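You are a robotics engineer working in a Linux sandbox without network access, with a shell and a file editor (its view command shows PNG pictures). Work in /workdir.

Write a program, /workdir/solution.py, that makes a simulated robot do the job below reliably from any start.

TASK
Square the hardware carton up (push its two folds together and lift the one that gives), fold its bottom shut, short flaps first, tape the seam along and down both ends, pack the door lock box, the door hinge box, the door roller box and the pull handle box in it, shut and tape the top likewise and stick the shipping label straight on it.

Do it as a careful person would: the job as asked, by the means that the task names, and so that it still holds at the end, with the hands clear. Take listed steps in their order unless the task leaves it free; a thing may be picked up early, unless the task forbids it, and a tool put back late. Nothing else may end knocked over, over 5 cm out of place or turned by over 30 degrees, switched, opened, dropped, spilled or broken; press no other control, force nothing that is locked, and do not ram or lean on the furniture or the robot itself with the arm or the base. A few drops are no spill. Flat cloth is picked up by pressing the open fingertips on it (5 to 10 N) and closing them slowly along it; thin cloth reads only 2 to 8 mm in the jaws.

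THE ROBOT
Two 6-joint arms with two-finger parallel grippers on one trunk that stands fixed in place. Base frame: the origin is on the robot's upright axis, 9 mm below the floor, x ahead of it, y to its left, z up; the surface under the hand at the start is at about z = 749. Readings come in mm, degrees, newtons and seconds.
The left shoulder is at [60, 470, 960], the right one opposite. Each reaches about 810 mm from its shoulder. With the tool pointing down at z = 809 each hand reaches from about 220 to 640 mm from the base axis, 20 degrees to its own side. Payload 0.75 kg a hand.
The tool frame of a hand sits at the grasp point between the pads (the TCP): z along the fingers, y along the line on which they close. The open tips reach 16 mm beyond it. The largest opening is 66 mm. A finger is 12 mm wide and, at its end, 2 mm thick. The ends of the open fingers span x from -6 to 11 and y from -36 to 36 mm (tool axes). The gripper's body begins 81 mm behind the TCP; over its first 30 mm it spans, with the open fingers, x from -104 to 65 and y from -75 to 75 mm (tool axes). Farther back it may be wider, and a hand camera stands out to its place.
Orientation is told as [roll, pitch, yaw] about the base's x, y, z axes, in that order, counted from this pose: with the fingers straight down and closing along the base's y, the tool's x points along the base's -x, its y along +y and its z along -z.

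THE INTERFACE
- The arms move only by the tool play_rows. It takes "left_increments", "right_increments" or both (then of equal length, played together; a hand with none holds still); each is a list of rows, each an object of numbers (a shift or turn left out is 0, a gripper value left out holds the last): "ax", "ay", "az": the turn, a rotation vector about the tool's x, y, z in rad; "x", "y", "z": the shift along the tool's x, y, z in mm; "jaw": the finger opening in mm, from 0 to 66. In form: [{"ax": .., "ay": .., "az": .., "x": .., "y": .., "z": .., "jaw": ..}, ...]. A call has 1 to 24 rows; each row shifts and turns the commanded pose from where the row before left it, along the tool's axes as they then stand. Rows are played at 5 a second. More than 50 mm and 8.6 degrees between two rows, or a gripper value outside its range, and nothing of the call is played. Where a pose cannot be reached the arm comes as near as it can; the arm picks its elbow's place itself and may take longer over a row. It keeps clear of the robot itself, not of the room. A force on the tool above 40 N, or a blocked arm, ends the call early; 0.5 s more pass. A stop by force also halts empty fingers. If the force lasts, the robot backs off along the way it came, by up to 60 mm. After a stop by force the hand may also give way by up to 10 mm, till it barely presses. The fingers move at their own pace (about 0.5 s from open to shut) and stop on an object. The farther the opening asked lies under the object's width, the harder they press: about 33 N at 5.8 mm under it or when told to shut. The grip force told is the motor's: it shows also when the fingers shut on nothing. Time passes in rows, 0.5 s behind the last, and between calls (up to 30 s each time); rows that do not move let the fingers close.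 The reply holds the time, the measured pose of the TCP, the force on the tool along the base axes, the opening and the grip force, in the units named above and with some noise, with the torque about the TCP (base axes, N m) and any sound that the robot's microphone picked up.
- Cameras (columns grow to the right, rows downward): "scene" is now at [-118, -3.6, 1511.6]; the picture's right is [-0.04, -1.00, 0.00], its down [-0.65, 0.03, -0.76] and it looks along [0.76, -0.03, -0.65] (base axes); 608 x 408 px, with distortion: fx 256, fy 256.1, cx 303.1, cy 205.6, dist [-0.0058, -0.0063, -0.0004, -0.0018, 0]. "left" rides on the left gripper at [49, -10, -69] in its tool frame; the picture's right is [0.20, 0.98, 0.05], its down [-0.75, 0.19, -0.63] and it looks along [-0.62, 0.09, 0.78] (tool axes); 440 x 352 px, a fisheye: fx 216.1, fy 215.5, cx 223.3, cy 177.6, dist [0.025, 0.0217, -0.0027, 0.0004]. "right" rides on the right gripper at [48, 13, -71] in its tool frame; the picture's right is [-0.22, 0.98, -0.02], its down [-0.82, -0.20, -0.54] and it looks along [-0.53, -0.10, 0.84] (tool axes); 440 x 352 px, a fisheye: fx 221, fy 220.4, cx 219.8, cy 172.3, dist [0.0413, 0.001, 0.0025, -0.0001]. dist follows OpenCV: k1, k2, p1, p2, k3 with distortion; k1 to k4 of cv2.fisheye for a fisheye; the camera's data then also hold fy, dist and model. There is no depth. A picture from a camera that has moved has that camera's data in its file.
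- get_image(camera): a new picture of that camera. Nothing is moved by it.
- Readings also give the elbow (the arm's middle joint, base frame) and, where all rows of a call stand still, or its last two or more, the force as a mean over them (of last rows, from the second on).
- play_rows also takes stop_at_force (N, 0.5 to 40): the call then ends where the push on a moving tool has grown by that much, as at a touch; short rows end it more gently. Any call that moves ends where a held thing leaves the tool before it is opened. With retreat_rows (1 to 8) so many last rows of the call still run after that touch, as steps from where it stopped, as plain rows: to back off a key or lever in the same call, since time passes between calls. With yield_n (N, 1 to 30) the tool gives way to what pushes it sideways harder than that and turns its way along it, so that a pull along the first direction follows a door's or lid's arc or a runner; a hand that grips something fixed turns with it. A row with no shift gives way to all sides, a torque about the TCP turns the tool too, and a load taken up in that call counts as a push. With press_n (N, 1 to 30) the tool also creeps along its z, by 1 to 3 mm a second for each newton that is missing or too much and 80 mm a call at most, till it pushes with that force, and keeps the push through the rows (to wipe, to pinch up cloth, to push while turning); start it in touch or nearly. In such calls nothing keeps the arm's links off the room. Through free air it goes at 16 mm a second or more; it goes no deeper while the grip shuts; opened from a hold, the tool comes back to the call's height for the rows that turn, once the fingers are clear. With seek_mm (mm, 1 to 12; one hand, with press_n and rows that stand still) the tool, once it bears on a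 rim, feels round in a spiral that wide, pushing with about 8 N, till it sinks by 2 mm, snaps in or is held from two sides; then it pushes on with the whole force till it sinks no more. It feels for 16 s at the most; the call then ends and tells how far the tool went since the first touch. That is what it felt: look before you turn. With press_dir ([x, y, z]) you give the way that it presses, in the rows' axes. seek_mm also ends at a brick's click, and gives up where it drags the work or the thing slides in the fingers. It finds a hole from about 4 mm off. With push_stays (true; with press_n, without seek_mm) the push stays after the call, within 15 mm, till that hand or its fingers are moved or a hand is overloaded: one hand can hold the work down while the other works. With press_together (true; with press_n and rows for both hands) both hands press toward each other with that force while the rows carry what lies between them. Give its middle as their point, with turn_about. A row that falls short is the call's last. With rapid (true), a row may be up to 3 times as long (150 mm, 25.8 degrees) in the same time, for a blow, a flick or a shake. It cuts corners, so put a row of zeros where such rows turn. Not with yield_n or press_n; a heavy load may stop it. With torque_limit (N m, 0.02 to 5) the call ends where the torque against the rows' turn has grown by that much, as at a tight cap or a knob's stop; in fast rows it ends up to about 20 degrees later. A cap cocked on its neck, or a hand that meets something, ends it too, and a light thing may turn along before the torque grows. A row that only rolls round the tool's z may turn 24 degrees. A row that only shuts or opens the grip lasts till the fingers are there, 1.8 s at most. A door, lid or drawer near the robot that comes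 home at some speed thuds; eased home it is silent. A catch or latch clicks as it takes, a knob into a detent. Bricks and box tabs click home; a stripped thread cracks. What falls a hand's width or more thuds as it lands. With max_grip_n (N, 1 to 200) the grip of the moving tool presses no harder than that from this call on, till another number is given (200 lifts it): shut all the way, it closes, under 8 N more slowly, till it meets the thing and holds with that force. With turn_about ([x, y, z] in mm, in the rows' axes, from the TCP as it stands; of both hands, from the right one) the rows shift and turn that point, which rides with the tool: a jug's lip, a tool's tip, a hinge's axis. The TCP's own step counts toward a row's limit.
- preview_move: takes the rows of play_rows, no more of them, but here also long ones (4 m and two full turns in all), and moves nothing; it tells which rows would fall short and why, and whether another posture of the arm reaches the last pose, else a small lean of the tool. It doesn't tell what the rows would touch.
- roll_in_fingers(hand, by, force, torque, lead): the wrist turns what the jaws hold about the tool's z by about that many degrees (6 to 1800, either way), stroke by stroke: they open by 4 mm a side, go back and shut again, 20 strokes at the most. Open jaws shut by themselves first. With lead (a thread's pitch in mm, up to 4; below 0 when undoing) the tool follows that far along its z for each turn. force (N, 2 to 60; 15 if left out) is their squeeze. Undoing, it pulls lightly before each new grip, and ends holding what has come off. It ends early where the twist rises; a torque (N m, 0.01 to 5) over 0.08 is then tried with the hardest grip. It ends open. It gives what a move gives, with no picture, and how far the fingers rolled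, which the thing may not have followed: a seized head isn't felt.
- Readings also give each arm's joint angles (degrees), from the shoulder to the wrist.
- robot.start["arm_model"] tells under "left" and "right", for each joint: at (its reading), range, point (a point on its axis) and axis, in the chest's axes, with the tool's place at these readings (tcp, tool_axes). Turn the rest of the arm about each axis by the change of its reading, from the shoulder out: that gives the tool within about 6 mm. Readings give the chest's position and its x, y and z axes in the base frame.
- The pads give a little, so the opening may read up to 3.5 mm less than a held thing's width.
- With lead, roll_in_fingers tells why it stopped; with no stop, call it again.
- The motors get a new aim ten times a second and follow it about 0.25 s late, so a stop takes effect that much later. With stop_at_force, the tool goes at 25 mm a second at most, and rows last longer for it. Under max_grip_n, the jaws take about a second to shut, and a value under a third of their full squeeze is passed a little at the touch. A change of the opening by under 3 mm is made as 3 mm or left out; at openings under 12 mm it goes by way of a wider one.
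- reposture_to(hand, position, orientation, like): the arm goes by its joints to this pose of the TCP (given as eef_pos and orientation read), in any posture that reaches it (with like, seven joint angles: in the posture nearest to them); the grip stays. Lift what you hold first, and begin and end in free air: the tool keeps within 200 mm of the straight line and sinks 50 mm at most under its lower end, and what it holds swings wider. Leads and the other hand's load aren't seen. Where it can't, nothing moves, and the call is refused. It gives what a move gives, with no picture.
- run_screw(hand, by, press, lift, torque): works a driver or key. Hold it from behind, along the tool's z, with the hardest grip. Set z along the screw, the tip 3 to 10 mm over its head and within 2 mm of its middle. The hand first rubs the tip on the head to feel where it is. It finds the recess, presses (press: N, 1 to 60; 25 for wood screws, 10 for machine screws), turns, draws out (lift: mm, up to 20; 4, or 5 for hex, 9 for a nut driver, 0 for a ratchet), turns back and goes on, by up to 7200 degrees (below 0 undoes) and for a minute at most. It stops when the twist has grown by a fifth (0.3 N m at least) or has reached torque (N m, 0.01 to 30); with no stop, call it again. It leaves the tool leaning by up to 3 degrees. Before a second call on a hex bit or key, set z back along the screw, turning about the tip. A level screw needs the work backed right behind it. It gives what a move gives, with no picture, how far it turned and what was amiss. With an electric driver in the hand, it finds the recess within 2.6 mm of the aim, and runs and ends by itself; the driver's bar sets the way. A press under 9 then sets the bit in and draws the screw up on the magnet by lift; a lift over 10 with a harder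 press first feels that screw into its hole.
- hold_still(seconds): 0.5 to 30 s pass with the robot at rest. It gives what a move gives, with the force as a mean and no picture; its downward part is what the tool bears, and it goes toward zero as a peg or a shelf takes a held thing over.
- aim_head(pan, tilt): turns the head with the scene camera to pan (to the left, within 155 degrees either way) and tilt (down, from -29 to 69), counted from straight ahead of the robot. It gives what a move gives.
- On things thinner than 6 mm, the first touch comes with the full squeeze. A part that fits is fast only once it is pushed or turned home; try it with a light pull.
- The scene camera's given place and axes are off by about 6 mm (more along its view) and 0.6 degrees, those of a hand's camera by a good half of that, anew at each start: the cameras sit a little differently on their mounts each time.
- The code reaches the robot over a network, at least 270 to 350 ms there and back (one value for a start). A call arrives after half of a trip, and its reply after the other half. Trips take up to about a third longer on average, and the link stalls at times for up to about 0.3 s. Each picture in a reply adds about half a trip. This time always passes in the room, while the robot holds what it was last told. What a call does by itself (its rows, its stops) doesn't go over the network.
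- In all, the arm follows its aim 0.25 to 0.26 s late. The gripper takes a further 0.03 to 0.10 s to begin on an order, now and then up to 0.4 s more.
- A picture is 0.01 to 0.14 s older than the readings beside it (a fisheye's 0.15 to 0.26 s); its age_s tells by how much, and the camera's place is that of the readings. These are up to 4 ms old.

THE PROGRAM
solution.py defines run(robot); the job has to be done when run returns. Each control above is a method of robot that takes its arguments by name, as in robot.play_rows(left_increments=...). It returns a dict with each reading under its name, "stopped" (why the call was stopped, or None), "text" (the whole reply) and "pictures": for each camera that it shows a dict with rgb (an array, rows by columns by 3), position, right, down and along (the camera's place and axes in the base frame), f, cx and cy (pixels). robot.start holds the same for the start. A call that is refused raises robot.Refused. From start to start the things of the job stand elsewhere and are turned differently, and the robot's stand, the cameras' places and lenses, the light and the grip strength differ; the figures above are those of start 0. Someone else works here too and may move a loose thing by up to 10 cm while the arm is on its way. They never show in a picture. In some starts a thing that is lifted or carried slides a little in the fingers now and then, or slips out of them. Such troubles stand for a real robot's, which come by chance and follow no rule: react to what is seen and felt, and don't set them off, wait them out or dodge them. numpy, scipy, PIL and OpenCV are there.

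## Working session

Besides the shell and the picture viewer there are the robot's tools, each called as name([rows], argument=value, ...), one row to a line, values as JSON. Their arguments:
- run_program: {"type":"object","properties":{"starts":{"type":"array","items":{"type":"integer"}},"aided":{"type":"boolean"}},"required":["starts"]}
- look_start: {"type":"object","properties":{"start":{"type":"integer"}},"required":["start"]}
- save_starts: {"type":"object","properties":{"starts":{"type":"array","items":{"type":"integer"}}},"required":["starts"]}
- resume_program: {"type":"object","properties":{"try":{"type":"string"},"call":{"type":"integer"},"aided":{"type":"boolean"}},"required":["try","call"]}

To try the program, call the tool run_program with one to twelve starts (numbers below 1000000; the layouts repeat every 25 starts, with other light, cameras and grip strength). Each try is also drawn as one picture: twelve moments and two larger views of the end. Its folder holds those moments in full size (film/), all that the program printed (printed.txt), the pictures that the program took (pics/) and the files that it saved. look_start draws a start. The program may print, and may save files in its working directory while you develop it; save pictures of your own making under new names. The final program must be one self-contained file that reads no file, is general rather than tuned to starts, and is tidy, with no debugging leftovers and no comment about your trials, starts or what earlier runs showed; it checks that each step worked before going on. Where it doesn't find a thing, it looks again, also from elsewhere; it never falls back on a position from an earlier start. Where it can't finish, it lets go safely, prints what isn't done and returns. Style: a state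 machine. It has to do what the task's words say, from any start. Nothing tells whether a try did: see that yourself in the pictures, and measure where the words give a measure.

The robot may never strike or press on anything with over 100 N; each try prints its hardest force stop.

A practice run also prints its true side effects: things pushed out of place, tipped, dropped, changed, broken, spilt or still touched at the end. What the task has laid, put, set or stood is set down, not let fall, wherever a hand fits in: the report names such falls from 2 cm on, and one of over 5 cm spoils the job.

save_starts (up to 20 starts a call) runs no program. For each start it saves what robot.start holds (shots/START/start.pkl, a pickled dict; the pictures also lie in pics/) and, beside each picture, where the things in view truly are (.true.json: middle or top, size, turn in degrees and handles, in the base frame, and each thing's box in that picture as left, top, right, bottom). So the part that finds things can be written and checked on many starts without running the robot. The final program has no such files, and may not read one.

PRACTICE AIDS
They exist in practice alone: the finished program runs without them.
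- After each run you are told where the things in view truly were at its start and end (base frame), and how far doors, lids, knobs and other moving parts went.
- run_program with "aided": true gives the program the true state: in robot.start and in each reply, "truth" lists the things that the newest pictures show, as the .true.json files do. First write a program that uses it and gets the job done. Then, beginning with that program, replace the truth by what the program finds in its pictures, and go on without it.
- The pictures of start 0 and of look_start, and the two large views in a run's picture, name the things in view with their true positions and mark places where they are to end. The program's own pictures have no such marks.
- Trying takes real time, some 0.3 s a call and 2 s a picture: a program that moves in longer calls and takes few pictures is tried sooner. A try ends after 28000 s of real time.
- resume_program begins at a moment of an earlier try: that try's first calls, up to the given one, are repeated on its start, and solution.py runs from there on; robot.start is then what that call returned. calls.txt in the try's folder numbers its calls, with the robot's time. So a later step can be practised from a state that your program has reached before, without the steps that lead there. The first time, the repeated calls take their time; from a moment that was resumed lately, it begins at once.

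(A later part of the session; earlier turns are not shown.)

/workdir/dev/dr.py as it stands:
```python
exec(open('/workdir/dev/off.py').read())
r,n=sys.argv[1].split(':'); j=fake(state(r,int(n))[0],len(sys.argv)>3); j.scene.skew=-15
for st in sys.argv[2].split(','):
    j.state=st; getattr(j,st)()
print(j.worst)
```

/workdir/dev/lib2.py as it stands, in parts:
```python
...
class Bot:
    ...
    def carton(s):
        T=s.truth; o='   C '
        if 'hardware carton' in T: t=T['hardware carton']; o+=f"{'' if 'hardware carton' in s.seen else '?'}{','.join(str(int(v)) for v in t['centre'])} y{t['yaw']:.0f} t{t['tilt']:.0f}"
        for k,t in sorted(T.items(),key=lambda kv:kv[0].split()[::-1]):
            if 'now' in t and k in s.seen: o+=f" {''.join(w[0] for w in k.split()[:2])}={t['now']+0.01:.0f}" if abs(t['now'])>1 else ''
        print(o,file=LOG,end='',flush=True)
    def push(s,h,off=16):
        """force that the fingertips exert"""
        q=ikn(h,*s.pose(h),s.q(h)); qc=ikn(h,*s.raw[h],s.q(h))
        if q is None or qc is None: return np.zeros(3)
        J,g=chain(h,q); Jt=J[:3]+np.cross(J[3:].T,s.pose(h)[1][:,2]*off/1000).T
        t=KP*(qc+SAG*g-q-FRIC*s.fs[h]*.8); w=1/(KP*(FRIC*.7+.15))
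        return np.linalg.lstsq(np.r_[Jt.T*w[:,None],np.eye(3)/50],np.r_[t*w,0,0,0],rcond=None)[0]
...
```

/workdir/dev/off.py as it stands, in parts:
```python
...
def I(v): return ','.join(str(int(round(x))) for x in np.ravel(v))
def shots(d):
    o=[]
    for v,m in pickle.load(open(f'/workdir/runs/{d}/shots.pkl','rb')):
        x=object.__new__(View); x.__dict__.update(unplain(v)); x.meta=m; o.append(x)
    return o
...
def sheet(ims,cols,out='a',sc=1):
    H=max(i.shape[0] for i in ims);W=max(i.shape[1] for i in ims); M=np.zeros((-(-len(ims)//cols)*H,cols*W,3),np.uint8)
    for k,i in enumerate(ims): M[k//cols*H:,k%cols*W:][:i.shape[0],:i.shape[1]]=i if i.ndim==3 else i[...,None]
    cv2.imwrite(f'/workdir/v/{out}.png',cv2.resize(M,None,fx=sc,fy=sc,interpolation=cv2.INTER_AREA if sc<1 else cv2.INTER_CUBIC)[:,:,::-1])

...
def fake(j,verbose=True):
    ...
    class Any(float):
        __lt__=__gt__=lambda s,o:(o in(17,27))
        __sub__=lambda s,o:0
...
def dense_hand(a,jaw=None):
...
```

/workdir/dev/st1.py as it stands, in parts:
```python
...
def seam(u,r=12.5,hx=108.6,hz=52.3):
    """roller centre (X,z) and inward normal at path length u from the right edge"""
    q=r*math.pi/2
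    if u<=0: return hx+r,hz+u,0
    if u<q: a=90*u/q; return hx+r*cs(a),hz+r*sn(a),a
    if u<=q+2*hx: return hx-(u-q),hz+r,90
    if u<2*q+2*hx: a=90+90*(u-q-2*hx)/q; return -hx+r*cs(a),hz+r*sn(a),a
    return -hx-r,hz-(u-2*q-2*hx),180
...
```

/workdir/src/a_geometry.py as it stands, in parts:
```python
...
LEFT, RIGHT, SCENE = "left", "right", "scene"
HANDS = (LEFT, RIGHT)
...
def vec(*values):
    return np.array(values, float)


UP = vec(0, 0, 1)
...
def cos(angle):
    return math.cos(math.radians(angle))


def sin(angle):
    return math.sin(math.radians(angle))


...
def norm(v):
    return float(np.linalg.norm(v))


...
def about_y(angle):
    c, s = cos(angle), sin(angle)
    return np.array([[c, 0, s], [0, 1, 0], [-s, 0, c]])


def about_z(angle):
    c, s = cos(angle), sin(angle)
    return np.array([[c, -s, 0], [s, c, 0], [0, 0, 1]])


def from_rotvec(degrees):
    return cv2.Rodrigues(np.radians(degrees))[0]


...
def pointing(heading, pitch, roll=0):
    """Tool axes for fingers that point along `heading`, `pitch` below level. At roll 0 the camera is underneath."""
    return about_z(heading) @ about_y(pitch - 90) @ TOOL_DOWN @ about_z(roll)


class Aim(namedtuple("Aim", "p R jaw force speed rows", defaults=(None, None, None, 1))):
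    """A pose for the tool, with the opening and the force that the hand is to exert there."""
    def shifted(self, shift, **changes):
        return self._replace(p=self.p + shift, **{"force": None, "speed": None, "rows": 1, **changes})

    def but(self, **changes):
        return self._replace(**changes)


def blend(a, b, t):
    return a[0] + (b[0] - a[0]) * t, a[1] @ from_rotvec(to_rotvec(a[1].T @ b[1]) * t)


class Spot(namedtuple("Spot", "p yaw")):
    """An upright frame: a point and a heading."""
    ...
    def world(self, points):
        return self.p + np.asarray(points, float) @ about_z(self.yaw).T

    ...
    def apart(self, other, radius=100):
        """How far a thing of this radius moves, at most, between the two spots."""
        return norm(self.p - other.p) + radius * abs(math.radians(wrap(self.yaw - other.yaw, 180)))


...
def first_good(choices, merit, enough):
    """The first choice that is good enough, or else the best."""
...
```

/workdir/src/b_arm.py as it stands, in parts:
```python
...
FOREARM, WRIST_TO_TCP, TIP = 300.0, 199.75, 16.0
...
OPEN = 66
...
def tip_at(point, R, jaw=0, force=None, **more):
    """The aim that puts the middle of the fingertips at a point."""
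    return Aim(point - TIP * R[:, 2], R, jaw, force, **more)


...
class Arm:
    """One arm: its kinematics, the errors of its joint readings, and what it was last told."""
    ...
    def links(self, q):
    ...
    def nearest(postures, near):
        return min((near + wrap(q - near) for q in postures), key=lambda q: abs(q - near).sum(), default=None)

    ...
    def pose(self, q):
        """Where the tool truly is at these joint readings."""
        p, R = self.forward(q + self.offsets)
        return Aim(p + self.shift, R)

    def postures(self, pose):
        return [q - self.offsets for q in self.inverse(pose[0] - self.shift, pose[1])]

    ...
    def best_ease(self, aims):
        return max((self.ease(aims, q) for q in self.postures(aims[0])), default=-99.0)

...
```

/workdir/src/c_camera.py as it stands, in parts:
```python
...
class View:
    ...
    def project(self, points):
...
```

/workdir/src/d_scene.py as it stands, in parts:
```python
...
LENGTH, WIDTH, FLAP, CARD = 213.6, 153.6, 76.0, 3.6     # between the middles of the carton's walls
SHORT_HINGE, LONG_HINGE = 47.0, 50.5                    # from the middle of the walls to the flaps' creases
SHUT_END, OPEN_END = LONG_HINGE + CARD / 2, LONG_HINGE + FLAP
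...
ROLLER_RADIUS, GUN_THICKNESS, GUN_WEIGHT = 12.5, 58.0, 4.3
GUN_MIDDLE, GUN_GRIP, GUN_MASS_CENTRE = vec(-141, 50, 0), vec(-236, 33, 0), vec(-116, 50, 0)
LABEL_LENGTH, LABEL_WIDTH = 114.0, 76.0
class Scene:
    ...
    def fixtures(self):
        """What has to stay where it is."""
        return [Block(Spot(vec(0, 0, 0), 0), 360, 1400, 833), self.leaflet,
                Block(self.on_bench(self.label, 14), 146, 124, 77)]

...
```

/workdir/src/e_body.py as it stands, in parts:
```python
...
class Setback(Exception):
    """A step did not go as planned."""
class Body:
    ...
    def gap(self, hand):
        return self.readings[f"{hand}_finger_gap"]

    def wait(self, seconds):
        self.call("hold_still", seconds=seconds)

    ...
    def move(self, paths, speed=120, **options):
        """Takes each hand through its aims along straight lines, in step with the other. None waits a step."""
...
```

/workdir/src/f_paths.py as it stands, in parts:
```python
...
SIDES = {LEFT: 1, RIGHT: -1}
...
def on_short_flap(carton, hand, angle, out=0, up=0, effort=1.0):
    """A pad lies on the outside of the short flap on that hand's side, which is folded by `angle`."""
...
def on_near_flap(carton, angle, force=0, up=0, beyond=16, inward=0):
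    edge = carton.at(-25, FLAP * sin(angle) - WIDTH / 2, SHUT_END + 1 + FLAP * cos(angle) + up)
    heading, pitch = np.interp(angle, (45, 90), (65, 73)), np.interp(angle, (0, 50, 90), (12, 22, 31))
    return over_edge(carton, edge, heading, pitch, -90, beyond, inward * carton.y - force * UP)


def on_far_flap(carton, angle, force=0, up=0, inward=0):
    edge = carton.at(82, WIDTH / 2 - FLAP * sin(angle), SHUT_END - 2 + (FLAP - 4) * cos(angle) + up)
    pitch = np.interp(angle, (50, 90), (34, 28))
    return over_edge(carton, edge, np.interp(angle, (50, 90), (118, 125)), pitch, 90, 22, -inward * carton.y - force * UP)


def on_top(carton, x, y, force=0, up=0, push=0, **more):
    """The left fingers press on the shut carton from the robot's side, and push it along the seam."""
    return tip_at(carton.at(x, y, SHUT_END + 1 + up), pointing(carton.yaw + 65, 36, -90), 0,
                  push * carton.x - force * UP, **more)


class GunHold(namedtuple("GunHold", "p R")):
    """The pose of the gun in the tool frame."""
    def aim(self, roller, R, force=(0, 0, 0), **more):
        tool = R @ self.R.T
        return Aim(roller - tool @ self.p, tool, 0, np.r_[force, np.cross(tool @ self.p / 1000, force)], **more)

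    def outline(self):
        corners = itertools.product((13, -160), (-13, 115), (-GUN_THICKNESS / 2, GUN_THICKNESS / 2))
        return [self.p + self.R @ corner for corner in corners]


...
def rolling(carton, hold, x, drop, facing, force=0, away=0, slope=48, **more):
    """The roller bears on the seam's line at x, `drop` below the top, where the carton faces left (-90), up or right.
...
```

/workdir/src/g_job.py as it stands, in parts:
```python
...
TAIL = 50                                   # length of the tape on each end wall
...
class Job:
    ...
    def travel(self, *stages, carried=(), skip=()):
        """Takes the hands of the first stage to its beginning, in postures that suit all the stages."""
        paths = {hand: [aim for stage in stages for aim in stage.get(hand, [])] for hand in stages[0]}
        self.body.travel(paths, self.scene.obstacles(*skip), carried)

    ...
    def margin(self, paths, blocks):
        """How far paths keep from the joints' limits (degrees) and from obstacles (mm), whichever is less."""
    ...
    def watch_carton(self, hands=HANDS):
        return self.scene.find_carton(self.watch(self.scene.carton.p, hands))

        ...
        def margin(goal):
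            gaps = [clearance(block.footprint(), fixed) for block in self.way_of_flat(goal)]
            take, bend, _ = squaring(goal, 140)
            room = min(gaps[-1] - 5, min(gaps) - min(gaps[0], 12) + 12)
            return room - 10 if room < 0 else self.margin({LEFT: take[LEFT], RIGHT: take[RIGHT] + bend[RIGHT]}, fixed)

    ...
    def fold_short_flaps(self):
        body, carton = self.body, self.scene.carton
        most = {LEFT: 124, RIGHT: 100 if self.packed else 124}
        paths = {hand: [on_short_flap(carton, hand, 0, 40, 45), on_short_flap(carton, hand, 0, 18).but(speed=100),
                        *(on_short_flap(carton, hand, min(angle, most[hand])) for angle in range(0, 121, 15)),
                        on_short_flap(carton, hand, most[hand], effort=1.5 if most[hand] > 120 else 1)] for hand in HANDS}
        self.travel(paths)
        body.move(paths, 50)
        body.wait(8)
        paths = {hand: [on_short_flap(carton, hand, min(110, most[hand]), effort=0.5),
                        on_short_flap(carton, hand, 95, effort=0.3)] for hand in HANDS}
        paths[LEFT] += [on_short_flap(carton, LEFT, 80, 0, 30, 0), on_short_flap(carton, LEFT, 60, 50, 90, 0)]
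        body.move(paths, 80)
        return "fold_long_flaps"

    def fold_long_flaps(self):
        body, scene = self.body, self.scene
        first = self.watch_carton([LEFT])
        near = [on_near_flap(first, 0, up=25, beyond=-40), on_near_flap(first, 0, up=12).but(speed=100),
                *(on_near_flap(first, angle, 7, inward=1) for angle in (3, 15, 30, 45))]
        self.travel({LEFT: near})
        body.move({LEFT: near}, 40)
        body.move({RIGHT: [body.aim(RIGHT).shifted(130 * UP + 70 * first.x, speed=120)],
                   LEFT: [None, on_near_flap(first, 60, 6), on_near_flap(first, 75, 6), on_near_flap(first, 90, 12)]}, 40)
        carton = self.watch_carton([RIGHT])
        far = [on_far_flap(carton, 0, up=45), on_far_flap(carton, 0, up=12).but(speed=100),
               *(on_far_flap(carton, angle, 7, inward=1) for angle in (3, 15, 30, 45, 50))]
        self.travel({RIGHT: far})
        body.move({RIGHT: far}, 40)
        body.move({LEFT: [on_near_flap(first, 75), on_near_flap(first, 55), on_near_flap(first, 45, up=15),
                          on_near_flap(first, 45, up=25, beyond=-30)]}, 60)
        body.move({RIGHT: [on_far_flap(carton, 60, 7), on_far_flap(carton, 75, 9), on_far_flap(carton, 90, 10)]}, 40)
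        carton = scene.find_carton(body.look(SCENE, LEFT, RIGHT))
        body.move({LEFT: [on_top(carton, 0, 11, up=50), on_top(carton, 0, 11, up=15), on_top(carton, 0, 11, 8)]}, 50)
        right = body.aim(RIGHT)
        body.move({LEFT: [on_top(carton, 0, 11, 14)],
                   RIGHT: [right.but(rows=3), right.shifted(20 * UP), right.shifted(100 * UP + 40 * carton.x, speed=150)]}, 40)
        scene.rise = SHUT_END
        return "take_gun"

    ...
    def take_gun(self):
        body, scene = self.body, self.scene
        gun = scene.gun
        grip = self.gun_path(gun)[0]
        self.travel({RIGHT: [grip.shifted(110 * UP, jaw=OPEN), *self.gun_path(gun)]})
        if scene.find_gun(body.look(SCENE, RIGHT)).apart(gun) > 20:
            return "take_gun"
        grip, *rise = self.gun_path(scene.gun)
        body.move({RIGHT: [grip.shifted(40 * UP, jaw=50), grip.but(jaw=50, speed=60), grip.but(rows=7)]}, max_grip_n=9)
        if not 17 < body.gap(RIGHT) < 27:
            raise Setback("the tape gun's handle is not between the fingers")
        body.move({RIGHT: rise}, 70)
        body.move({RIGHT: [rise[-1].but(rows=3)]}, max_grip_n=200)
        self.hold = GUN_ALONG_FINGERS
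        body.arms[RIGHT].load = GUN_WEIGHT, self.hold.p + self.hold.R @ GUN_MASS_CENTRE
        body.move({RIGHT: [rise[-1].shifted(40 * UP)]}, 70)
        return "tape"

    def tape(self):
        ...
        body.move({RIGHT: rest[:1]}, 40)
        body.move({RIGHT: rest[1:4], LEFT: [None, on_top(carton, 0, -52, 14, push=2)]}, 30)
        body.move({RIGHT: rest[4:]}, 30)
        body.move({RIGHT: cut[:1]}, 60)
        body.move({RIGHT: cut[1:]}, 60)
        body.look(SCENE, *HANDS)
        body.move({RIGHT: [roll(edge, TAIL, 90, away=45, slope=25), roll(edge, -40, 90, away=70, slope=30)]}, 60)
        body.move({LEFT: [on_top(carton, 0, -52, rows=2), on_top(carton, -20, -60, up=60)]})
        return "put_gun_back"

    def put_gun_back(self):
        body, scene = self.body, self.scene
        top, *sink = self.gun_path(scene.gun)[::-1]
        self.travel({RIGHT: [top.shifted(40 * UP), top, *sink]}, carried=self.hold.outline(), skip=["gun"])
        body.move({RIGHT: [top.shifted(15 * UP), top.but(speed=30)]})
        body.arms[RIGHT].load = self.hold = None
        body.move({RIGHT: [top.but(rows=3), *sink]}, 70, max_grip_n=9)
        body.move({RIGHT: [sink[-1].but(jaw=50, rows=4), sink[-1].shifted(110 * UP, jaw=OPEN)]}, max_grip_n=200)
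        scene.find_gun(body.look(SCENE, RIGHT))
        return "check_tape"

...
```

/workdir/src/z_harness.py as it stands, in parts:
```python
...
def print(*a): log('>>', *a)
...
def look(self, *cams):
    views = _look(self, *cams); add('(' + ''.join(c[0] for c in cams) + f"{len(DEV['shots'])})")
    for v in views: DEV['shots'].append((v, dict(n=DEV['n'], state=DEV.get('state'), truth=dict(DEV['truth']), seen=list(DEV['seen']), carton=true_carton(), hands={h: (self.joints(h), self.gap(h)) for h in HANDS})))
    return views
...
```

```bash
cd /workdir && cat > /tmp/a.py <<'E'
exec(open('/workdir/dev/off.py').read())
A={h:Arm(h) for h in HANDS}; e=(LENGTH+CARD)/2
def hold(phi,gx): R=about_y(phi-180); return GunHold(-R@vec(gx,33,0),R)
for cx,cy,yaw,phi in ((390,-5,-76,145),(390,-5,-76,160)):
    H=hold(phi,-222)
    for z in (876,802):
        c=Spot(vec(cx,cy,z),yaw); ro=lambda *a,**k:rolling(c,H,*a,**k)
        P=[ro(-e,-20,-90,away=20,slope=30),ro(-e,50,-90,away=15,slope=16),ro(-e,50,-90,slope=10),ro(-e,25,-90,slope=18),ro(-e,0,-90,slope=25),ro(-e,0,0,slope=30),ro(0,0,0,slope=37),ro(e,0,0,slope=44),ro(e,50,90,slope=44),ro(e,50,90,slope=15)]
        q=A[RIGHT].postures(P[0])[0]; o=[]
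        for a in P: q=Arm.nearest(A[RIGHT].postures(a),q); o+=[f"{norm(a.p-200*a.R[:,2]-A[RIGHT].shoulder):.0f}:{I(q[3:])}"]
        print(phi,z,' '.join(o))
        P=[on_far_flap(c,0,up=45),on_far_flap(c,0),on_far_flap(c,50),on_far_flap(c,90)];q=A[RIGHT].postures(P[0])[0]; o=[]
        for a in P: q=Arm.nearest(A[RIGHT].postures(a),q); o+=[f"{norm(a.p-200*a.R[:,2]-A[RIGHT].shoulder):.0f}:{I(q[3:])}"]
        if phi<150: print('  far',' '.join(o))
V=shots('064_start5'); t=V[-1].meta['truth']['leaflet']; print(t)
ims=[]
for v in V:
    if v.camera!=SCENE:
        u,w=np.meshgrid(np.linspace(220,-220,700),np.linspace(170,-170,540)); P=vec(*t['centre'])+u[...,None]*vec(0,1,0)+w[...,None]*vec(.58,0,.81)
        uv=v.project(P).astype(np.float32); ims.append(cv2.remap(v.rgb,uv[...,0],uv[...,1],cv2.INTER_CUBIC))
sheet([ims[1],ims[3]],2)
E
python3 /tmp/a.py
```

```text
145 876 547:-41,50,83 578:-45,62,76 596:-44,71,67 569:-43,60,76 547:-42,52,81 521:-41,45,85 428:-30,24,76 368:45,19,0 328:85,16,-43 417:139,-33,-111
  far 472:-5,20,96 455:-9,12,100 400:-57,7,151 358:-6,-16,95
145 802 511:-51,40,98 550:-52,52,89 568:-50,59,81 537:-51,50,89 512:-51,43,95 484:-53,35,100 385:-59,14,107 323:-84,-14,127 293:-48,-22,88 377:-61,24,92
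  far 446:-14,7,105 436:-90,2,181 383:-149,11,243 352:-183,29,272
160 876 531:-67,50,107 560:-68,58,96 574:-66,62,87 549:-67,56,96 529:-68,51,104 504:-70,46,111 405:-82,29,128 335:-127,6,174 296:-173,17,219 382:-263,-33,291
160 802 500:-79,46,124 537:-76,54,110 551:-73,58,101 522:-76,52,112 499:-79,48,120 472:-83,43,129 367:-107,30,157 294:-166,20,214 266:-176,34,223 347:-105,34,137
{'name': 'leaflet', 'centre': [807.0, -36.0, 883.0], 'size': [420.0, 193.0, 265.0], 'yaw': -90.0, 'tilt': 0, 'foot_top_z': [750.0, 1015.0]}
```

View /workdir/v/a.png

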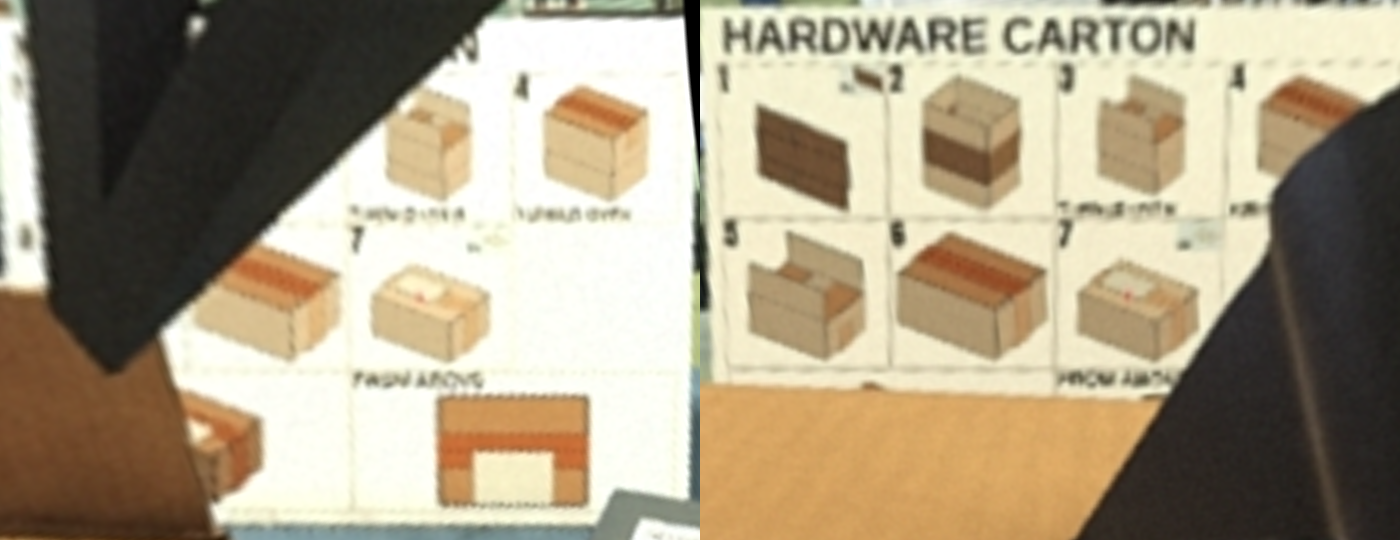

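```bash
cd /workdir && cat >> dev/off.py <<'E'

def arm_gap(A,al,ar,extra=None):
    out=[]
    for h,a in ((LEFT,al),(RIGHT,ar)):
        q=A[h].postures(a)
        if not q: return -99
        *_,e,w=A[h].links(q[0]); out.append((dense_hand(a),np.linspace(e,w,20)))
    (hl,fl),(hr,fr)=out
    if extra is not None: hr=np.vstack([hr,extra])
    return min(cdist(hl,hr).min(),cdist(hl,fr).min()-35,cdist(fl,hr).min()-35,cdist(fl,fr).min()-70)
def fine_ease(arm,P):
    Q=[Aim(*blend(a,b,t)) for a,b in zip(P,P[1:]) for t in np.linspace(0,1,8)]; return arm.best_ease(Q)
E
cat > /tmp/a.py <<'E'
exec(open('/workdir/dev/off.py').read())
A={h:Arm(h) for h in HANDS}; e=(LENGTH+CARD)/2
def hold(phi): R=about_y(phi-180); return GunHold(vec(0,0,13)-R@vec(-210,33,2),R)
def reach(h,aims): return max(norm(a.p-200*a.R[:,2]-A[h].shoulder) for a in aims)
for z in (876,802):
  for cx,cy,yaw in ((390,-5,-76),(370,-5,-82),(390,-5,-82),(390,-5,-88),(390,-25,-88),(390,10,-88)):
    o='';c=Spot(vec(cx,cy,z),yaw)
    for phi in (135,145,155,165,172):
        H=hold(phi); ro=lambda *a,**k:rolling(c,H,*a,**k)
        P=[ro(-e,-20,-90,away=20,slope=30),ro(-e,50,-90,away=15,slope=18),ro(-e,50,-90,slope=11),ro(-e,0,-90,slope=25),ro(-e,0,0,slope=30),ro(e,0,0,slope=44),ro(e,50,90,slope=44),ro(e,50,90,slope=15)]
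        o+=f" |{phi} {reach(RIGHT,P):.0f}/{fine_ease(A[RIGHT],P):.0f}/{arm_gap(A,on_top(c,0,11),P[2]):.0f}"
    f=[fine_ease(A[h],[on_short_flap(c,h,0,40,45)]+[on_short_flap(c,h,a) for a in (0,60,124)]) for h in HANDS]+[fine_ease(A[LEFT],[on_near_flap(c,0,up=25,beyond=-40),on_near_flap(c,45),on_near_flap(c,90),on_top(c,0,11),on_top(c,0,-52)]),fine_ease(A[RIGHT],[on_far_flap(c,0,up=45),on_far_flap(c,50),on_far_flap(c,90)])]
    print(z,cx,cy,yaw,o,'folds',I(f))
E
python3 /tmp/a.py
```

```text
876 390 -5 -76  |135 605/-8/16 |145 586/2/-2 |155 570/-5/-13 |165 558/11/-19 |172 552/23/-33 folds 36,12,31,-2
876 370 -5 -82  |135 616/-99/-99 |145 600/-4/-0 |155 587/9/-12 |165 577/23/-20 |172 573/25/-30 folds 28,11,35,8
876 390 -5 -82  |135 621/-99/-99 |145 605/-5/2 |155 591/6/-10 |165 581/20/-19 |172 576/23/-32 folds 27,11,37,5
876 390 -5 -88  |135 637/-99/-99 |145 623/-99/-99 |155 611/-99/-99 |165 603/-2/-21 |172 599/4/-31 folds 19,13,30,13
876 390 -25 -88  |135 620/-99/-99 |145 605/-9/6 |155 593/10/-9 |165 584/18/-18 |172 580/21/-31 folds 22,11,32,12
876 390 10 -88  |135 650/-99/-99 |145 636/-99/-99 |155 625/-99/-99 |165 617/-99/-99 |172 613/-99/-99 folds 17,15,29,14
802 390 -5 -76  |135 575/6/6 |145 558/-2/-10 |155 546/9/-15 |165 538/24/-31 |172 536/28/-32 folds 24,14,31,-3
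802 370 -5 -82  |135 586/-1/7 |145 573/-4/-6 |155 563/15/-13 |165 558/22/-31 |172 556/23/-33 folds 16,14,34,5
802 390 -5 -82  |135 592/0/9 |145 578/-3/-4 |155 568/13/-12 |165 562/24/-32 |172 560/22/-34 folds 15,14,33,4
802 390 -5 -88  |135 608/-99/-99 |145 597/5/-1 |155 589/14/-11 |165 585/17/-30 |172 584/15/-31 folds 11,13,28,10
802 390 -25 -88  |135 591/-3/16 |145 579/2/0 |155 570/20/-10 |165 565/20/-32 |172 564/21/-32 folds 11,13,29,9
802 390 10 -88  |135 622/-99/-99 |145 611/-99/-99 |155 603/-2/-14 |165 599/4/-31 |172 598/5/-32 folds 12,12,27,12
```

```bash
cd /workdir && grep -H "hold " runs/03[0-6]*/log.txt | tr -s ' ' | cut -c1-160; grep -h "takegun(b" runs/03[1-5]*/solution.py | grep -v ^def | cut -c1-120; ls runs/03[56]_start7/pics/*right.png;  python3 - <<'E'
exec(open('/workdir/dev/off.py').read())
f=sorted(glob.glob('/workdir/runs/03[56]_start7/pics/*right.png'))[-3:]
sheet([cv2.imread(x)[:,:,::-1] for x in f],3)
E
```

```text
runs/035_start7/log.txt: hold [-51.6 -13.6 -0.6] [ 6.4 0.3 -7.7]
runs/035_start7/log.txt: hold [-55.4 -22.6 1.9] [ 6.6 0.4 -7.5]
    H='right'; cart=standing(b); news(b); b.repost(H,V(430,-380,1050),aim(0,80)); takegun(b); hold=ghold(42)
    H='right'; cart=standing(b); news(b); b.call('aim_head',pan=-15,tilt=45); b.repost(H,V(430,-400,1000),aim(0,80)); b.
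    takegun(b); hold=ghold(42)
runs/035_start7/pics/086_right.png
runs/035_start7/pics/094_right.png
runs/036_start7/pics/095_right.png
runs/036_start7/pics/108_right.png
```

View /workdir/v/a.png

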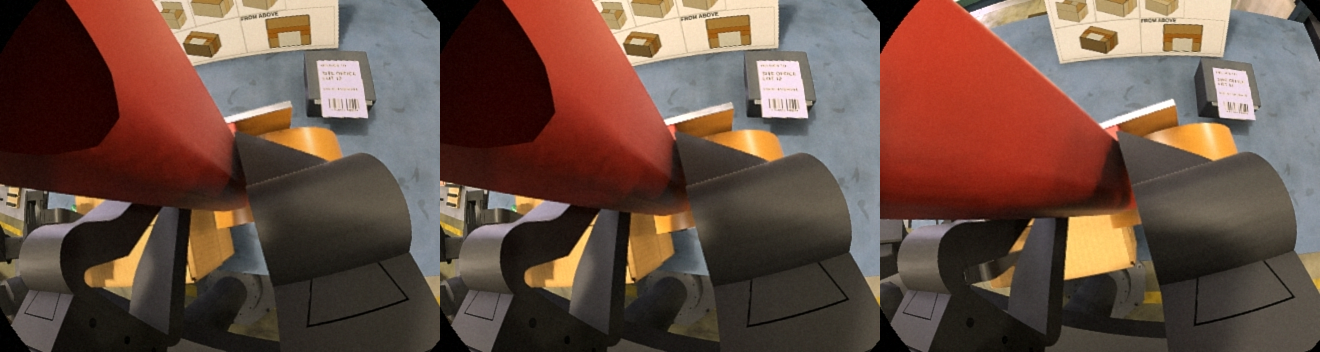

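```bash
cd /workdir && ./ed a <<'E'
    def at(self, x, y, z):
=>
    def turned(self, angle):
        return Spot(self.p, self.yaw + angle)

    def at(self, x, y, z):
E
./ed f <<'E'
    R = pointing(carton.yaw + 90 - 90 * side, np.interp(angle, (30, 90, 120), (52, 62, 72)), 90 * side)
=>
    heading = 0 if hand == LEFT else np.interp(angle, (0, 45, 90), (135, 155, 178))
    R = pointing(carton.yaw + heading, np.interp(angle, (30, 90, 120), (52, 62, 72)), 90 * side)
====
def over_edge(carton, edge, heading, pitch, roll, beyond, force):
...
                  push * carton.x - force * UP, **more)
=>
def facing(carton, hand):
    """The carton's frame as a hand meets it: y leads from the long wall on that hand's side to the other."""
    return carton.turned(180 * (hand == LEFT))


def over_long_flap(carton, hand, angle, force=0, up=0, beyond=16, push=(0, 0)):
    """The shut fingers lie across the edge of the long flap on that hand's side, their tips `beyond` it."""
    own = facing(carton, hand)
    edge = own.at(25, FLAP * sin(angle) - WIDTH / 2, SHUT_END + 1 + FLAP * cos(angle) + up)
    heading, pitch = own.yaw + np.interp(angle, (45, 90), (115, 108)), np.interp(angle, (0, 50, 90), (12, 22, 31))
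    return tip_at(edge + beyond * pointing(heading, pitch - 20)[:, 2], pointing(heading, pitch, -90 * SIDES[hand]), 0,
                  push[0] * own.x + push[1] * own.y - force * UP)


def on_top(carton, hand, x, y, force=0, up=0, push=0, **more):
    """The shut fingers press on the carton from that hand's side, and push it along the seam."""
    own = facing(carton, hand)
    return tip_at(own.at(x, y, SHUT_END + 1 + up), pointing(own.yaw + 110, 36, -90 * SIDES[hand]), 0,
                  push * own.x - force * UP, **more)
====
GUN_ALONG_FINGERS = GunHold(-about_y(-90) @ GUN_GRIP, about_y(-90))
...
    return hold.aim(carton.at(x, 0, SHUT_END - drop) + (ROLLER_RADIUS + away) * normal, R, -force * normal, **more)
=>
SWIVEL = 30
GUN_HOLD = GunHold(TIP * UP - about_y(SWIVEL - 180) @ GUN_GRIP, about_y(SWIVEL - 180))


def raising_gun(gun, steepness):
    """The handle is raised about the nose. It swivels between the pads, which then hold it over a greater length."""
    nose = vec(0, 0, -GUN_THICKNESS / 2)
    return [tip_at(gun.world(nose + about_y(steepness * t) @ (GUN_GRIP - nose) + ROLLER_RADIUS * sin(steepness * t) * UP),
                   pointing(gun.yaw, 90 - (steepness - SWIVEL) * t)) for t in np.linspace(0, 1, 7)]


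def rolling(carton, hold, x, drop, face, slope, force=0, away=0, **more):
    """The roller bears on the seam's line at x, `drop` below the top: on the first wall (-90), the top or the last (90).

    The handle leads, `slope` off the upright.
    """
    way = facing(carton, LEFT)
    normal = way.x * sin(face) + UP * cos(face)
    R = np.c_[-way.x * sin(slope) - UP * cos(slope), -way.x * cos(slope) + UP * sin(slope), way.y]
    return hold.aim(way.at(x, 0, SHUT_END - drop) + (ROLLER_RADIUS + away) * normal, R, -force * normal, **more)
E
sed -i 's/vec(-236, 33, 0)/vec(-188, 33, -14)/' src/d_scene.py
cat > /tmp/a.py <<'E'
exec(open('/workdir/dev/off.py').read())
A={h:Arm(h) for h in HANDS}; e=(LENGTH+CARD)/2
def re(h,P): return f"{max(norm(a.p-200*a.R[:,2]-A[h].shoulder) for a in P):.0f}/{fine_ease(A[h],P):.0f}"
for z in (876,785):
  for cx,cy,yaw in ((400,10,-25),(400,10,-35),(400,10,-45),(380,-10,-35),(400,-20,-35),(420,0,-40),(400,35,-35)):
    c=Spot(vec(cx,cy,z),yaw); ro=lambda *a,**k:rolling(c,GUN_HOLD,*a,**k)
    P=[ro(-e,-30,-90,30,away=20),ro(-e,50,-90,14,away=15),ro(-e,50,-90,8),ro(-e,0,-90,20),ro(-e,0,0,25)]; P2=[ro(e,0,0,46),ro(e,50,90,46),ro(e,50,90,15)]
    print(z,cx,cy,yaw,'tape',re(RIGHT,P),re(RIGHT,P2),I(P2[1].p-200*P2[1].R[:,2]),I(fine_ease(A[RIGHT],P+P2)),'short',*[re(h,[on_short_flap(c,h,0,30,40)]+[on_short_flap(c,h,a) for a in (0,30,60,90,124)]) for h in HANDS],
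     'long',*[re(h,[over_long_flap(c,h,0,up=20,beyond=-20),over_long_flap(c,h,45),over_long_flap(c,h,90),on_top(c,h,25,-25),on_top(c,h,0,-52)]) for h in HANDS],'gap',I([arm_gap(A,on_top(c,LEFT,0,-52),p) for p in P[2:3]+P2]))
E
python3 /tmp/a.py
```

```text
876 400 10 -25 tape 509/18 496/16 45,-15,1108 -55 short 481/42 653/-99 long 457/42 462/29 gap 142,176,168,112
876 400 10 -35 tape 496/-4 551/28 46,47,1108 -32 short 469/34 627/-99 long 493/38 441/18 gap 142,155,168,112
876 400 10 -45 tape 495/3 606/-99 58,108,1108 -99 short 463/28 600/3 long 531/30 426/5 gap 142,-99,137,112
876 380 -10 -35 tape 473/-7 533/28 26,27,1108 -36 short 477/36 600/2 long 487/39 413/18 gap 142,164,168,112
876 400 -20 -35 tape 477/1 524/25 46,17,1108 -40 short 494/37 609/-99 long 509/35 421/20 gap 142,162,168,112
876 420 0 -40 tape 499/-24 570/27 70,67,1108 -24 short 484/31 623/-99 long 534/29 439/14 gap 142,135,151,112
876 400 35 -35 tape 513/-6 574/24 46,72,1108 -25 short 449/32 643/-99 long 481/40 458/16 gap 142,149,168,112
785 400 10 -25 tape 477/2 465/9 45,-15,1017 -84 short 462/30 638/-99 long 446/32 455/29 gap 142,176,168,112
785 400 10 -35 tape 453/-75 523/21 46,47,1017 -75 short 450/21 611/-99 long 484/28 434/20 gap 142,165,168,112
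785 400 10 -45 tape 452/-4 581/13 58,108,1017 -4 short 443/13 583/13 long 523/22 419/13 gap 142,131,160,112
785 380 -10 -35 tape 428/-105 504/22 26,27,1017 -105 short 458/23 583/13 long 478/29 406/22 gap 142,173,168,112
785 400 -20 -35 tape 432/-94 494/19 46,17,1017 -94 short 476/24 593/9 long 500/26 414/23 gap 142,169,168,112
785 420 0 -40 tape 456/-69 543/24 70,67,1017 -69 short 465/17 607/-99 long 525/21 433/18 gap 142,144,168,112
785 400 35 -35 tape 472/-60 548/22 46,72,1017 -60 short 429/18 627/-99 long 471/30 452/18 gap 142,161,168,112
```

```bash
cd /workdir && cat >> dev/off.py <<'E'
def trace(arm,P,k=0):
    q=arm.postures(P[0])[k]; o=[]
    for a,b in zip(P[:1]+P,P):
        for t in np.linspace(0,1,12):
            n=Arm.nearest(arm.postures(blend(a,b,t)),q); q=q if n is None else n
        o+=[f"{norm(b.p-200*b.R[:,2]-arm.shoulder):.0f}:{I(q[3:])}"]
    return ' '.join(o)
E
cat > /tmp/a.py <<'E'
exec(open('/workdir/dev/off.py').read())
A={h:Arm(h) for h in HANDS}; e=(LENGTH+CARD)/2
for z in (876,785):
  for cx,cy,yaw,phi in ((390,0,-42,30),(390,0,-42,20),(390,0,-48,20)):
    H=GunHold(TIP * UP - about_y(phi - 180) @ GUN_GRIP, about_y(phi - 180))
    c=Spot(vec(cx,cy,z),yaw); ro=lambda *a,**k:rolling(c,H,*a,**k)
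    P=[ro(-e,-30,-90,30,away=20),ro(-e,50,-90,8),ro(-e,0,0,25),ro(0,0,0,40),ro(e,0,0,46),ro(e,50,90,46),ro(e,50,90,15)]
    print(z,yaw,phi,trace(A[RIGHT],P))
c=Spot(vec(390,0,876),-42); h=RIGHT; print(trace(A[h],[on_short_flap(c,h,0,30,40)]+[on_short_flap(c,h,a) for a in (0,30,60,90,124)]))
E
python3 /tmp/a.py
```

```text
876 -42 30 483:-43,31,-165 454:5,16,-195 480:-41,30,-161 515:-66,52,-145 581:-66,69,-154 569:-70,66,-144 508:-56,42,-128
876 -42 20 452:-62,16,-146 425:101,4,-291 448:-64,16,-138 481:-82,41,-129 546:-77,56,-140 536:-83,56,-129 478:-79,34,-105
876 -48 20 452:-70,24,-136 413:-110,5,-77 449:-71,24,-129 502:-79,48,-131 578:-74,63,-146 570:-78,62,-137 501:-76,42,-107
785 -42 30 439:-70,22,-134 418:-97,-1,-93 436:-70,21,-130 481:-78,47,-126 554:-73,63,-137 553:-76,62,-129 477:-73,35,-106
785 -42 20 411:-121,17,-85 395:-194,17,3 408:-123,17,-78 450:-99,41,-106 522:-87,54,-122 522:-92,55,-114 452:-101,34,-79
785 -48 20 410:-108,24,-95 382:-166,18,-20 409:-109,24,-88 473:-93,47,-111 556:-82,60,-130 557:-85,60,-123 476:-93,40,-85
566:34,76,-155 544:35,67,-157 558:37,76,-166 576:33,86,-174 595:28,97,-185 589:18,92,-184
```

```bash
cd /workdir && ./ed f <<'E'
    point = carton.at(-side * (LENGTH / 2 + out - 46 * sin(angle)), 0, SHORT_HINGE + 46 * cos(angle) + up) - 2 * inward
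...
(52, 62, 72)), 90 * side)
=>
    lean = 12 * (hand == RIGHT)
    point = carton.at(-side * (LENGTH / 2 + out - 46 * sin(angle)), lean, SHORT_HINGE + 46 * cos(angle) + up) - 2 * inward
    R = from_rotvec(lean * carton.x) @ pointing(carton.yaw + 90 - 90 * side, np.interp(angle, (30, 90, 120), (56, 62, 72)), 90)
    R = from_rotvec(lean * np.interp(angle, (0, 45), (2, 0)) * carton.x) @ R
====
SWIVEL = 30
...
for t in np.linspace(0, 1, 7)]
=>
def gun_hold(slant):
    """The fingers cross the handle from above, slanting toward the nose, with the camera on the nose's side."""
    R = about_z(180) @ about_y(slant - 180)
    return GunHold(TIP * UP - R @ GUN_GRIP, R)


def raising_gun(gun, hold):
    """The handle is raised about the nose, till the gun's weight can no longer turn it in the fingers."""
    return [hold.aim(gun.at(0, 0, ROLLER_RADIUS * sin(angle) - GUN_THICKNESS / 2 * (1 - cos(angle))),
                     about_z(gun.yaw) @ about_y(angle)) for angle in (0, 15, 30, 45)]
E
sed -i 's/vec(-188, 33, -14)/vec(-175, 33, -12)/' src/d_scene.py
cat > /tmp/a.py <<'E'
exec(open('/workdir/dev/off.py').read())
A={h:Arm(h) for h in HANDS}; e=(LENGTH+CARD)/2
for z in (876,785):
  for cx,cy,yaw,phi in ((385,-5,-40,33),(385,-5,-34,33),(385,-5,-34,40)):
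    H=gun_hold(phi)
    c=Spot(vec(cx,cy,z),yaw); ro=lambda *a,**k:rolling(c,H,*a,**k)
    P=[ro(-e,-30,-90,30,away=20),ro(-e,50,-90,8),ro(-e,0,0,25),ro(0,0,0,40),ro(e,0,0,46),ro(e,50,90,46),ro(e,50,90,15)]
    print(z,yaw,phi,trace(A[RIGHT],P))
for yaw in (-40,-34):
  c=Spot(vec(385,-5,876),yaw); h=RIGHT; print(trace(A[h],[on_short_flap(c,h,0,30,40)]+[on_short_flap(c,h,a) for a in (0,30,45,60,90,124)]))
for x,y,yaw in ((350,-450,10),(590,-450,10),(476,-419,-27),(554,-476,82),(590,-400,-75),(350,-400,-75),(432,-348,50)):
    g=Spot(Spot(vec(x,y,779),yaw).world(-GUN_MIDDLE),yaw); P=raising_gun(g,gun_hold(33)); print(x,y,yaw,trace(A[RIGHT],P))
E
python3 /tmp/a.py
```

```text
876 -40 33 479:-39,32,10 454:10,19,-21 475:-36,31,14 503:-64,51,35 565:-66,68,29 554:-70,66,39 497:-53,41,49
876 -34 33 481:-26,27,-5 468:27,23,-41 476:-24,27,-2 483:-64,44,33 533:-68,61,33 519:-73,59,44 476:-51,34,45
876 -34 40 504:-26,39,-5 490:14,33,-28 499:-23,38,-2 508:-57,53,25 559:-61,70,25 544:-65,67,35 500:-39,43,34
785 -40 33 435:-65,21,40 419:50,4,-62 432:-63,20,43 469:-77,46,54 539:-72,63,45 537:-76,62,53 466:-70,34,71
785 -34 33 437:-55,14,26 434:65,11,-81 433:-52,13,28 448:-81,39,55 504:-76,56,50 501:-81,56,59 444:-74,27,72
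785 -34 40 458:-41,25,13 454:25,18,-40 455:-37,24,13 471:-68,46,43 529:-68,63,41 524:-71,61,49 465:-54,32,52
539:47,73,-43 515:49,65,-47 559:38,80,-25 581:34,89,-16 577:33,86,-17 570:30,81,-18 559:21,74,-15
564:47,80,-43 538:49,72,-49 578:39,87,-27 598:35,98,-17 594:33,94,-18 586:30,88,-21 573:21,79,-20
350 -450 10 146:156,26,5 206:14,18,154 289:1,48,169 376:-2,72,173
590 -450 10 384:58,9,111 441:6,37,164 518:1,68,170 604:-2,111,171
476 -419 -27 293:-85,24,-52 336:-23,31,-121 403:-2,55,-145 479:6,80,-153
554 -476 82 515:36,67,63 512:20,67,78 521:3,71,93 540:-12,81,105
590 -400 -75 520:-36,68,-64 517:-20,67,-79 527:-3,72,-94 547:12,83,-105
350 -400 -75 316:-38,52,-33 302:-23,48,-55 304:-4,51,-83 323:13,61,-109
432 -348 50 288:84,25,50 330:24,32,117 395:2,54,143 470:-6,79,152
```

```bash
cd /workdir && sed -i 's/vec(-175, 33, -12)/vec(-185, 33, -13)/' src/d_scene.py && ./ed f <<'E'
def gun_hold(slant):
...
for angle in (0, 15, 30, 45)]
=>
SWIVEL = 40
GUN_HOLD = GunHold(TIP * UP - about_z(180) @ about_y(SWIVEL - 180) @ GUN_GRIP, about_z(180) @ about_y(SWIVEL - 180))


def raising_gun(gun, steepness):
    """The handle is raised about the nose. It swivels between the pads, which then hold it over a greater length."""
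    nose = vec(0, 0, -GUN_THICKNESS / 2)
    return [tip_at(gun.world(nose + about_y(steepness * t) @ (GUN_GRIP - nose) + ROLLER_RADIUS * sin(steepness * t) * UP),
                   pointing(gun.yaw, 90 + (steepness - SWIVEL) * t, 180)) for t in np.linspace(0, 1, 5)]
E
./ed g <<'E'
WORK_PLACE = Spot(vec(400, 40, 0), -92) 
=>
WORK_PLACE = Spot(vec(385, -5, 0), -38) 
====
        if skew > -3.5 and carton.apart(goal) < 35:
=>
        if skew > -30.5 and carton.apart(goal) < 135:
====
        most = {LEFT: 124, RIGHT: 100 if self.packed else 124}
...
        return "check_tape"
=>
        most = {LEFT: 100 if self.packed else 124, RIGHT: 124}
        paths = {hand: [on_short_flap(carton, hand, 0, 30, 45), on_short_flap(carton, hand, 0, 18).but(speed=100),
                        *(on_short_flap(carton, hand, min(angle, most[hand])) for angle in range(0, 121, 15)),
                        on_short_flap(carton, hand, most[hand], effort=1.5 if most[hand] > 120 else 1)] for hand in HANDS}
        self.travel(paths)
        body.move(paths, 50)
        body.wait(8)
        paths = {hand: [on_short_flap(carton, hand, min(110, most[hand]), effort=0.5),
                        on_short_flap(carton, hand, 95, effort=0.3)] for hand in HANDS}
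        paths[RIGHT] += [on_short_flap(carton, RIGHT, 70, 0, 15, 0), on_short_flap(carton, RIGHT, 0, 0, 60, 0)]
        body.move(paths, 80)
        return "fold_long_flaps"

    def begin_long_flap(self, carton, hand):
        path = {hand: [over_long_flap(carton, hand, 0, up=25, beyond=-25), over_long_flap(carton, hand, 0, up=12).but(speed=100),
                       *(over_long_flap(carton, hand, angle, 7, push=(0, 1)) for angle in (3, 15, 30, 45))]}
        rest = [over_long_flap(carton, hand, angle, force) for angle, force in ((60, 6), (75, 6), (90, 12))]
        self.travel(path, {hand: rest})
        self.body.move(path, 40)
        return rest

    def fold_long_flaps(self):
        body, scene = self.body, self.scene
        carton = self.watch_carton([RIGHT])
        rest = self.begin_long_flap(carton, RIGHT)
        body.move({LEFT: [body.aim(LEFT).shifted(120 * UP - 70 * carton.x, speed=120)], RIGHT: [None, *rest]}, 40)
        body.move({RIGHT: [over_long_flap(carton, RIGHT, 75), over_long_flap(carton, RIGHT, 55),
                           over_long_flap(carton, RIGHT, 48, up=12), on_top(carton, RIGHT, 25, -30, up=60),
                           on_top(carton, RIGHT, 25, -27, 5), on_top(carton, RIGHT, 25, -27, 12, rows=3)]}, 60)
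        first, carton = carton, self.watch_carton([LEFT])
        body.move({LEFT: self.begin_long_flap(carton, LEFT)}, 40)
        body.move({LEFT: [over_long_flap(carton, LEFT, 90, 14)],
                   RIGHT: [on_top(first, RIGHT, 25, -27, rows=3), on_top(first, RIGHT, 25, -27, up=20),
                           on_top(first, RIGHT, 45, -80, up=70, speed=150)]}, 40)
        scene.rise = SHUT_END
        self.watch_carton([RIGHT])
        return "take_gun"

    def gun_path(self, gun):
        grip = Spot(gun.world(GUN_GRIP), gun.yaw)
        paths = (raising_gun(Spot(grip.turned(turn).world(-GUN_GRIP), gun.yaw + turn), steepness)
                 for turn in (0, 5, -5, 10, -10) for steepness in (50, SWIVEL))
        return first_good(paths, lambda aims: self.margin({RIGHT: [*aims, aims[-1].shifted(40 * UP)]}, self.scene.fixtures()), 2)

    def take_gun(self):
        body, scene = self.body, self.scene
        gun = scene.gun
        path = self.gun_path(gun)
        self.travel({RIGHT: [path[0].shifted(110 * UP, jaw=OPEN), *path]})
        if scene.find_gun(body.look(SCENE, RIGHT)).apart(gun) > 20:
            return "take_gun"
        grip, *rise = self.gun_path(scene.gun)
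        self.travel({RIGHT: [grip.shifted(90 * UP, jaw=50), grip, *rise]})
        body.move({RIGHT: [grip.shifted(40 * UP, jaw=50), grip.but(jaw=50, speed=60), grip.but(rows=7)]}, max_grip_n=10)
        if not 17 < body.gap(RIGHT) < 28:
            raise Setback("the tape gun's handle is not between the fingers")
        body.move({RIGHT: rise}, 70)
        body.move({RIGHT: [rise[-1].but(rows=3)]}, max_grip_n=200)
        self.hold = GUN_HOLD
        body.arms[RIGHT].load = GUN_WEIGHT, self.hold.p + self.hold.R @ GUN_MASS_CENTRE
        body.move({RIGHT: [rise[-1].shifted(40 * UP)]}, 70)
        return "tape"

    def tape(self):
        body, scene = self.body, self.scene
        carton, edge = scene.carton, (LENGTH + CARD) / 2
        pressing = body.aim(LEFT)

        def roll(*where, **how):
            return rolling(carton, self.hold, *where, **how)

        def stages():
            first = [roll(-edge, -50, -90, 20, away=25), roll(-edge, TAIL, -90, 8, away=20, speed=80), roll(-edge, TAIL, -90, 6),
                     roll(-edge, TAIL, -90, 6, 4, rows=4), roll(-edge, 0, -90, 10, 4),
                     *(roll(-edge, 0, face, 15, 4, rows=2) for face in (-60, -30, 0)), roll(-55, 0, 0, 20, 7)]
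            rest = [*(roll(edge, 0, face, 48, 4, rows=2) for face in (0, 30, 60, 90)), roll(edge, TAIL, 90, 48, 4)]
            cut = [roll(edge, TAIL, 90, slope, 4) for slope in (40, 32, 24, 16)]
            return first, rest, cut

        first, rest, cut = stages()
        self.travel({RIGHT: [*first, *rest, *cut]}, carried=self.hold.outline(), skip=["gun"])
        self.hold = scene.find_hold(body.look(SCENE, *HANDS), body.pose(RIGHT), self.hold)
        first, rest, cut = stages()
        body.move({RIGHT: first[:2]})
        body.look(SCENE, *HANDS)
        body.move({RIGHT: first[2:4], LEFT: [None, pressing.but(force=2 * carton.x - 14 * UP)]}, 30)
        body.move({RIGHT: first[4:5]}, 30)
        body.move({RIGHT: first[5:], LEFT: [None, pressing.but(force=-14 * UP)]}, 30)
        body.move({LEFT: [pressing.but(rows=2), pressing.shifted(15 * UP), on_top(carton, LEFT, 0, -55, up=15),
                          on_top(carton, LEFT, 0, -55, 12, rows=4)]}, 60)
        body.look(SCENE, *HANDS)
        body.move({RIGHT: rest[:1]}, 40)
        body.move({RIGHT: rest[1:4], LEFT: [None, on_top(carton, LEFT, 0, -55, 14, push=2)]}, 30)
        body.move({RIGHT: rest[4:]}, 30)
        body.look(SCENE, *HANDS)
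        for aim in cut:
            body.move({RIGHT: [aim]}, 60)
        body.move({RIGHT: [roll(edge, TAIL, 90, 25, away=35), roll(edge, -50, 90, 25, away=45)]}, 60)
        body.move({LEFT: [on_top(carton, LEFT, 0, -55, rows=2), on_top(carton, LEFT, 0, -70, up=60)]})
        return "put_gun_back"

    def put_gun_back(self):
        body, scene = self.body, self.scene
        top, *sink = self.gun_path(scene.gun)[::-1]
        self.travel({RIGHT: [top.shifted(40 * UP), top, *sink]}, carried=self.hold.outline(), skip=["gun"])
        body.move({RIGHT: [top.shifted(15 * UP), top.but(speed=30)]})
        body.arms[RIGHT].load = self.hold = None
        body.move({RIGHT: [top.but(rows=3), *sink]}, 70, max_grip_n=10)
        body.move({RIGHT: [sink[-1].but(jaw=50, rows=4), sink[-1].shifted(110 * UP, jaw=OPEN)]}, max_grip_n=200)
        scene.find_gun(body.look(SCENE, RIGHT))
        return "check_tape"
E
grep "==" runs/059_start5/log.txt | tr '\n' ' '; N=$(grep "== stand_up" runs/059_start5/log.txt | sed 's/.*@\([0-9]*\).*/\1/'); ./mk resume=059_start5:$N extra=truth away until=turn_over && python3 dev/dr.py 059_start5:$N stand_up,fold_short_flaps,fold_long_flaps,take_gun,tape,put_gun_back
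```

```text
 == calibrate @0 t=0  C 405,62,758 y-115 w2  == plan_squaring @43 t=53  == make_room @43 t=53  == make_room @52 t=76  == make_room @61 t=94  == slide_flat @61 t=94  == slide_flat @67 t=108  == square @71 t=111  == stand_up @76 t=138  == fold_short_flaps @84 t=161  == fold_long_flaps @92 t=191  == end t=212 cpu=6 Traceback (most recent call last):
  File "/workdir/dev/dr.py", line 4, in <module>
    j.state=st; getattr(j,st)()
                ~~~~~~~~~~~~~^^
  File "/workdir/src/g_job.py", line 299, in take_gun
    raise Setback("the tape gun's handle is not between the fingers")
Setback: the tape gun's handle is not between the fingers
```

```bash
cd /workdir && sed -i 's/(o in(17,27))/(o in(17,28))/' dev/off.py && python3 dev/dr.py 059_start5:76 stand_up,fold_short_flaps,fold_long_flaps,take_gun,tape,put_gun_back
```

```text
Traceback (most recent call last):
  File "/workdir/dev/dr.py", line 4, in <module>
    j.state=st; getattr(j,st)()
                ~~~~~~~~~~~~~^^
  File "/workdir/src/g_job.py", line 341, in tape
    body.move({RIGHT: [roll(edge, TAIL, 90, 25, away=35), roll(edge, -50, 90, 25, away=45)]}, 60)
    ~~~~~~~~~^^^^^^^^^^^^^^^^^^^^^^^^^^^^^^^^^^^^^^^^^^^^^^^^^^^^^^^^^^^^^^^^^^^^^^^^^^^^^^^^^^^^
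  File "/workdir/src/e_body.py", line 103, in move
    raise Setback(f"the {hand} hand cannot reach {np.round(b.p)}")
Setback: the right hand cannot reach [ 213.  130. 1170.]
```

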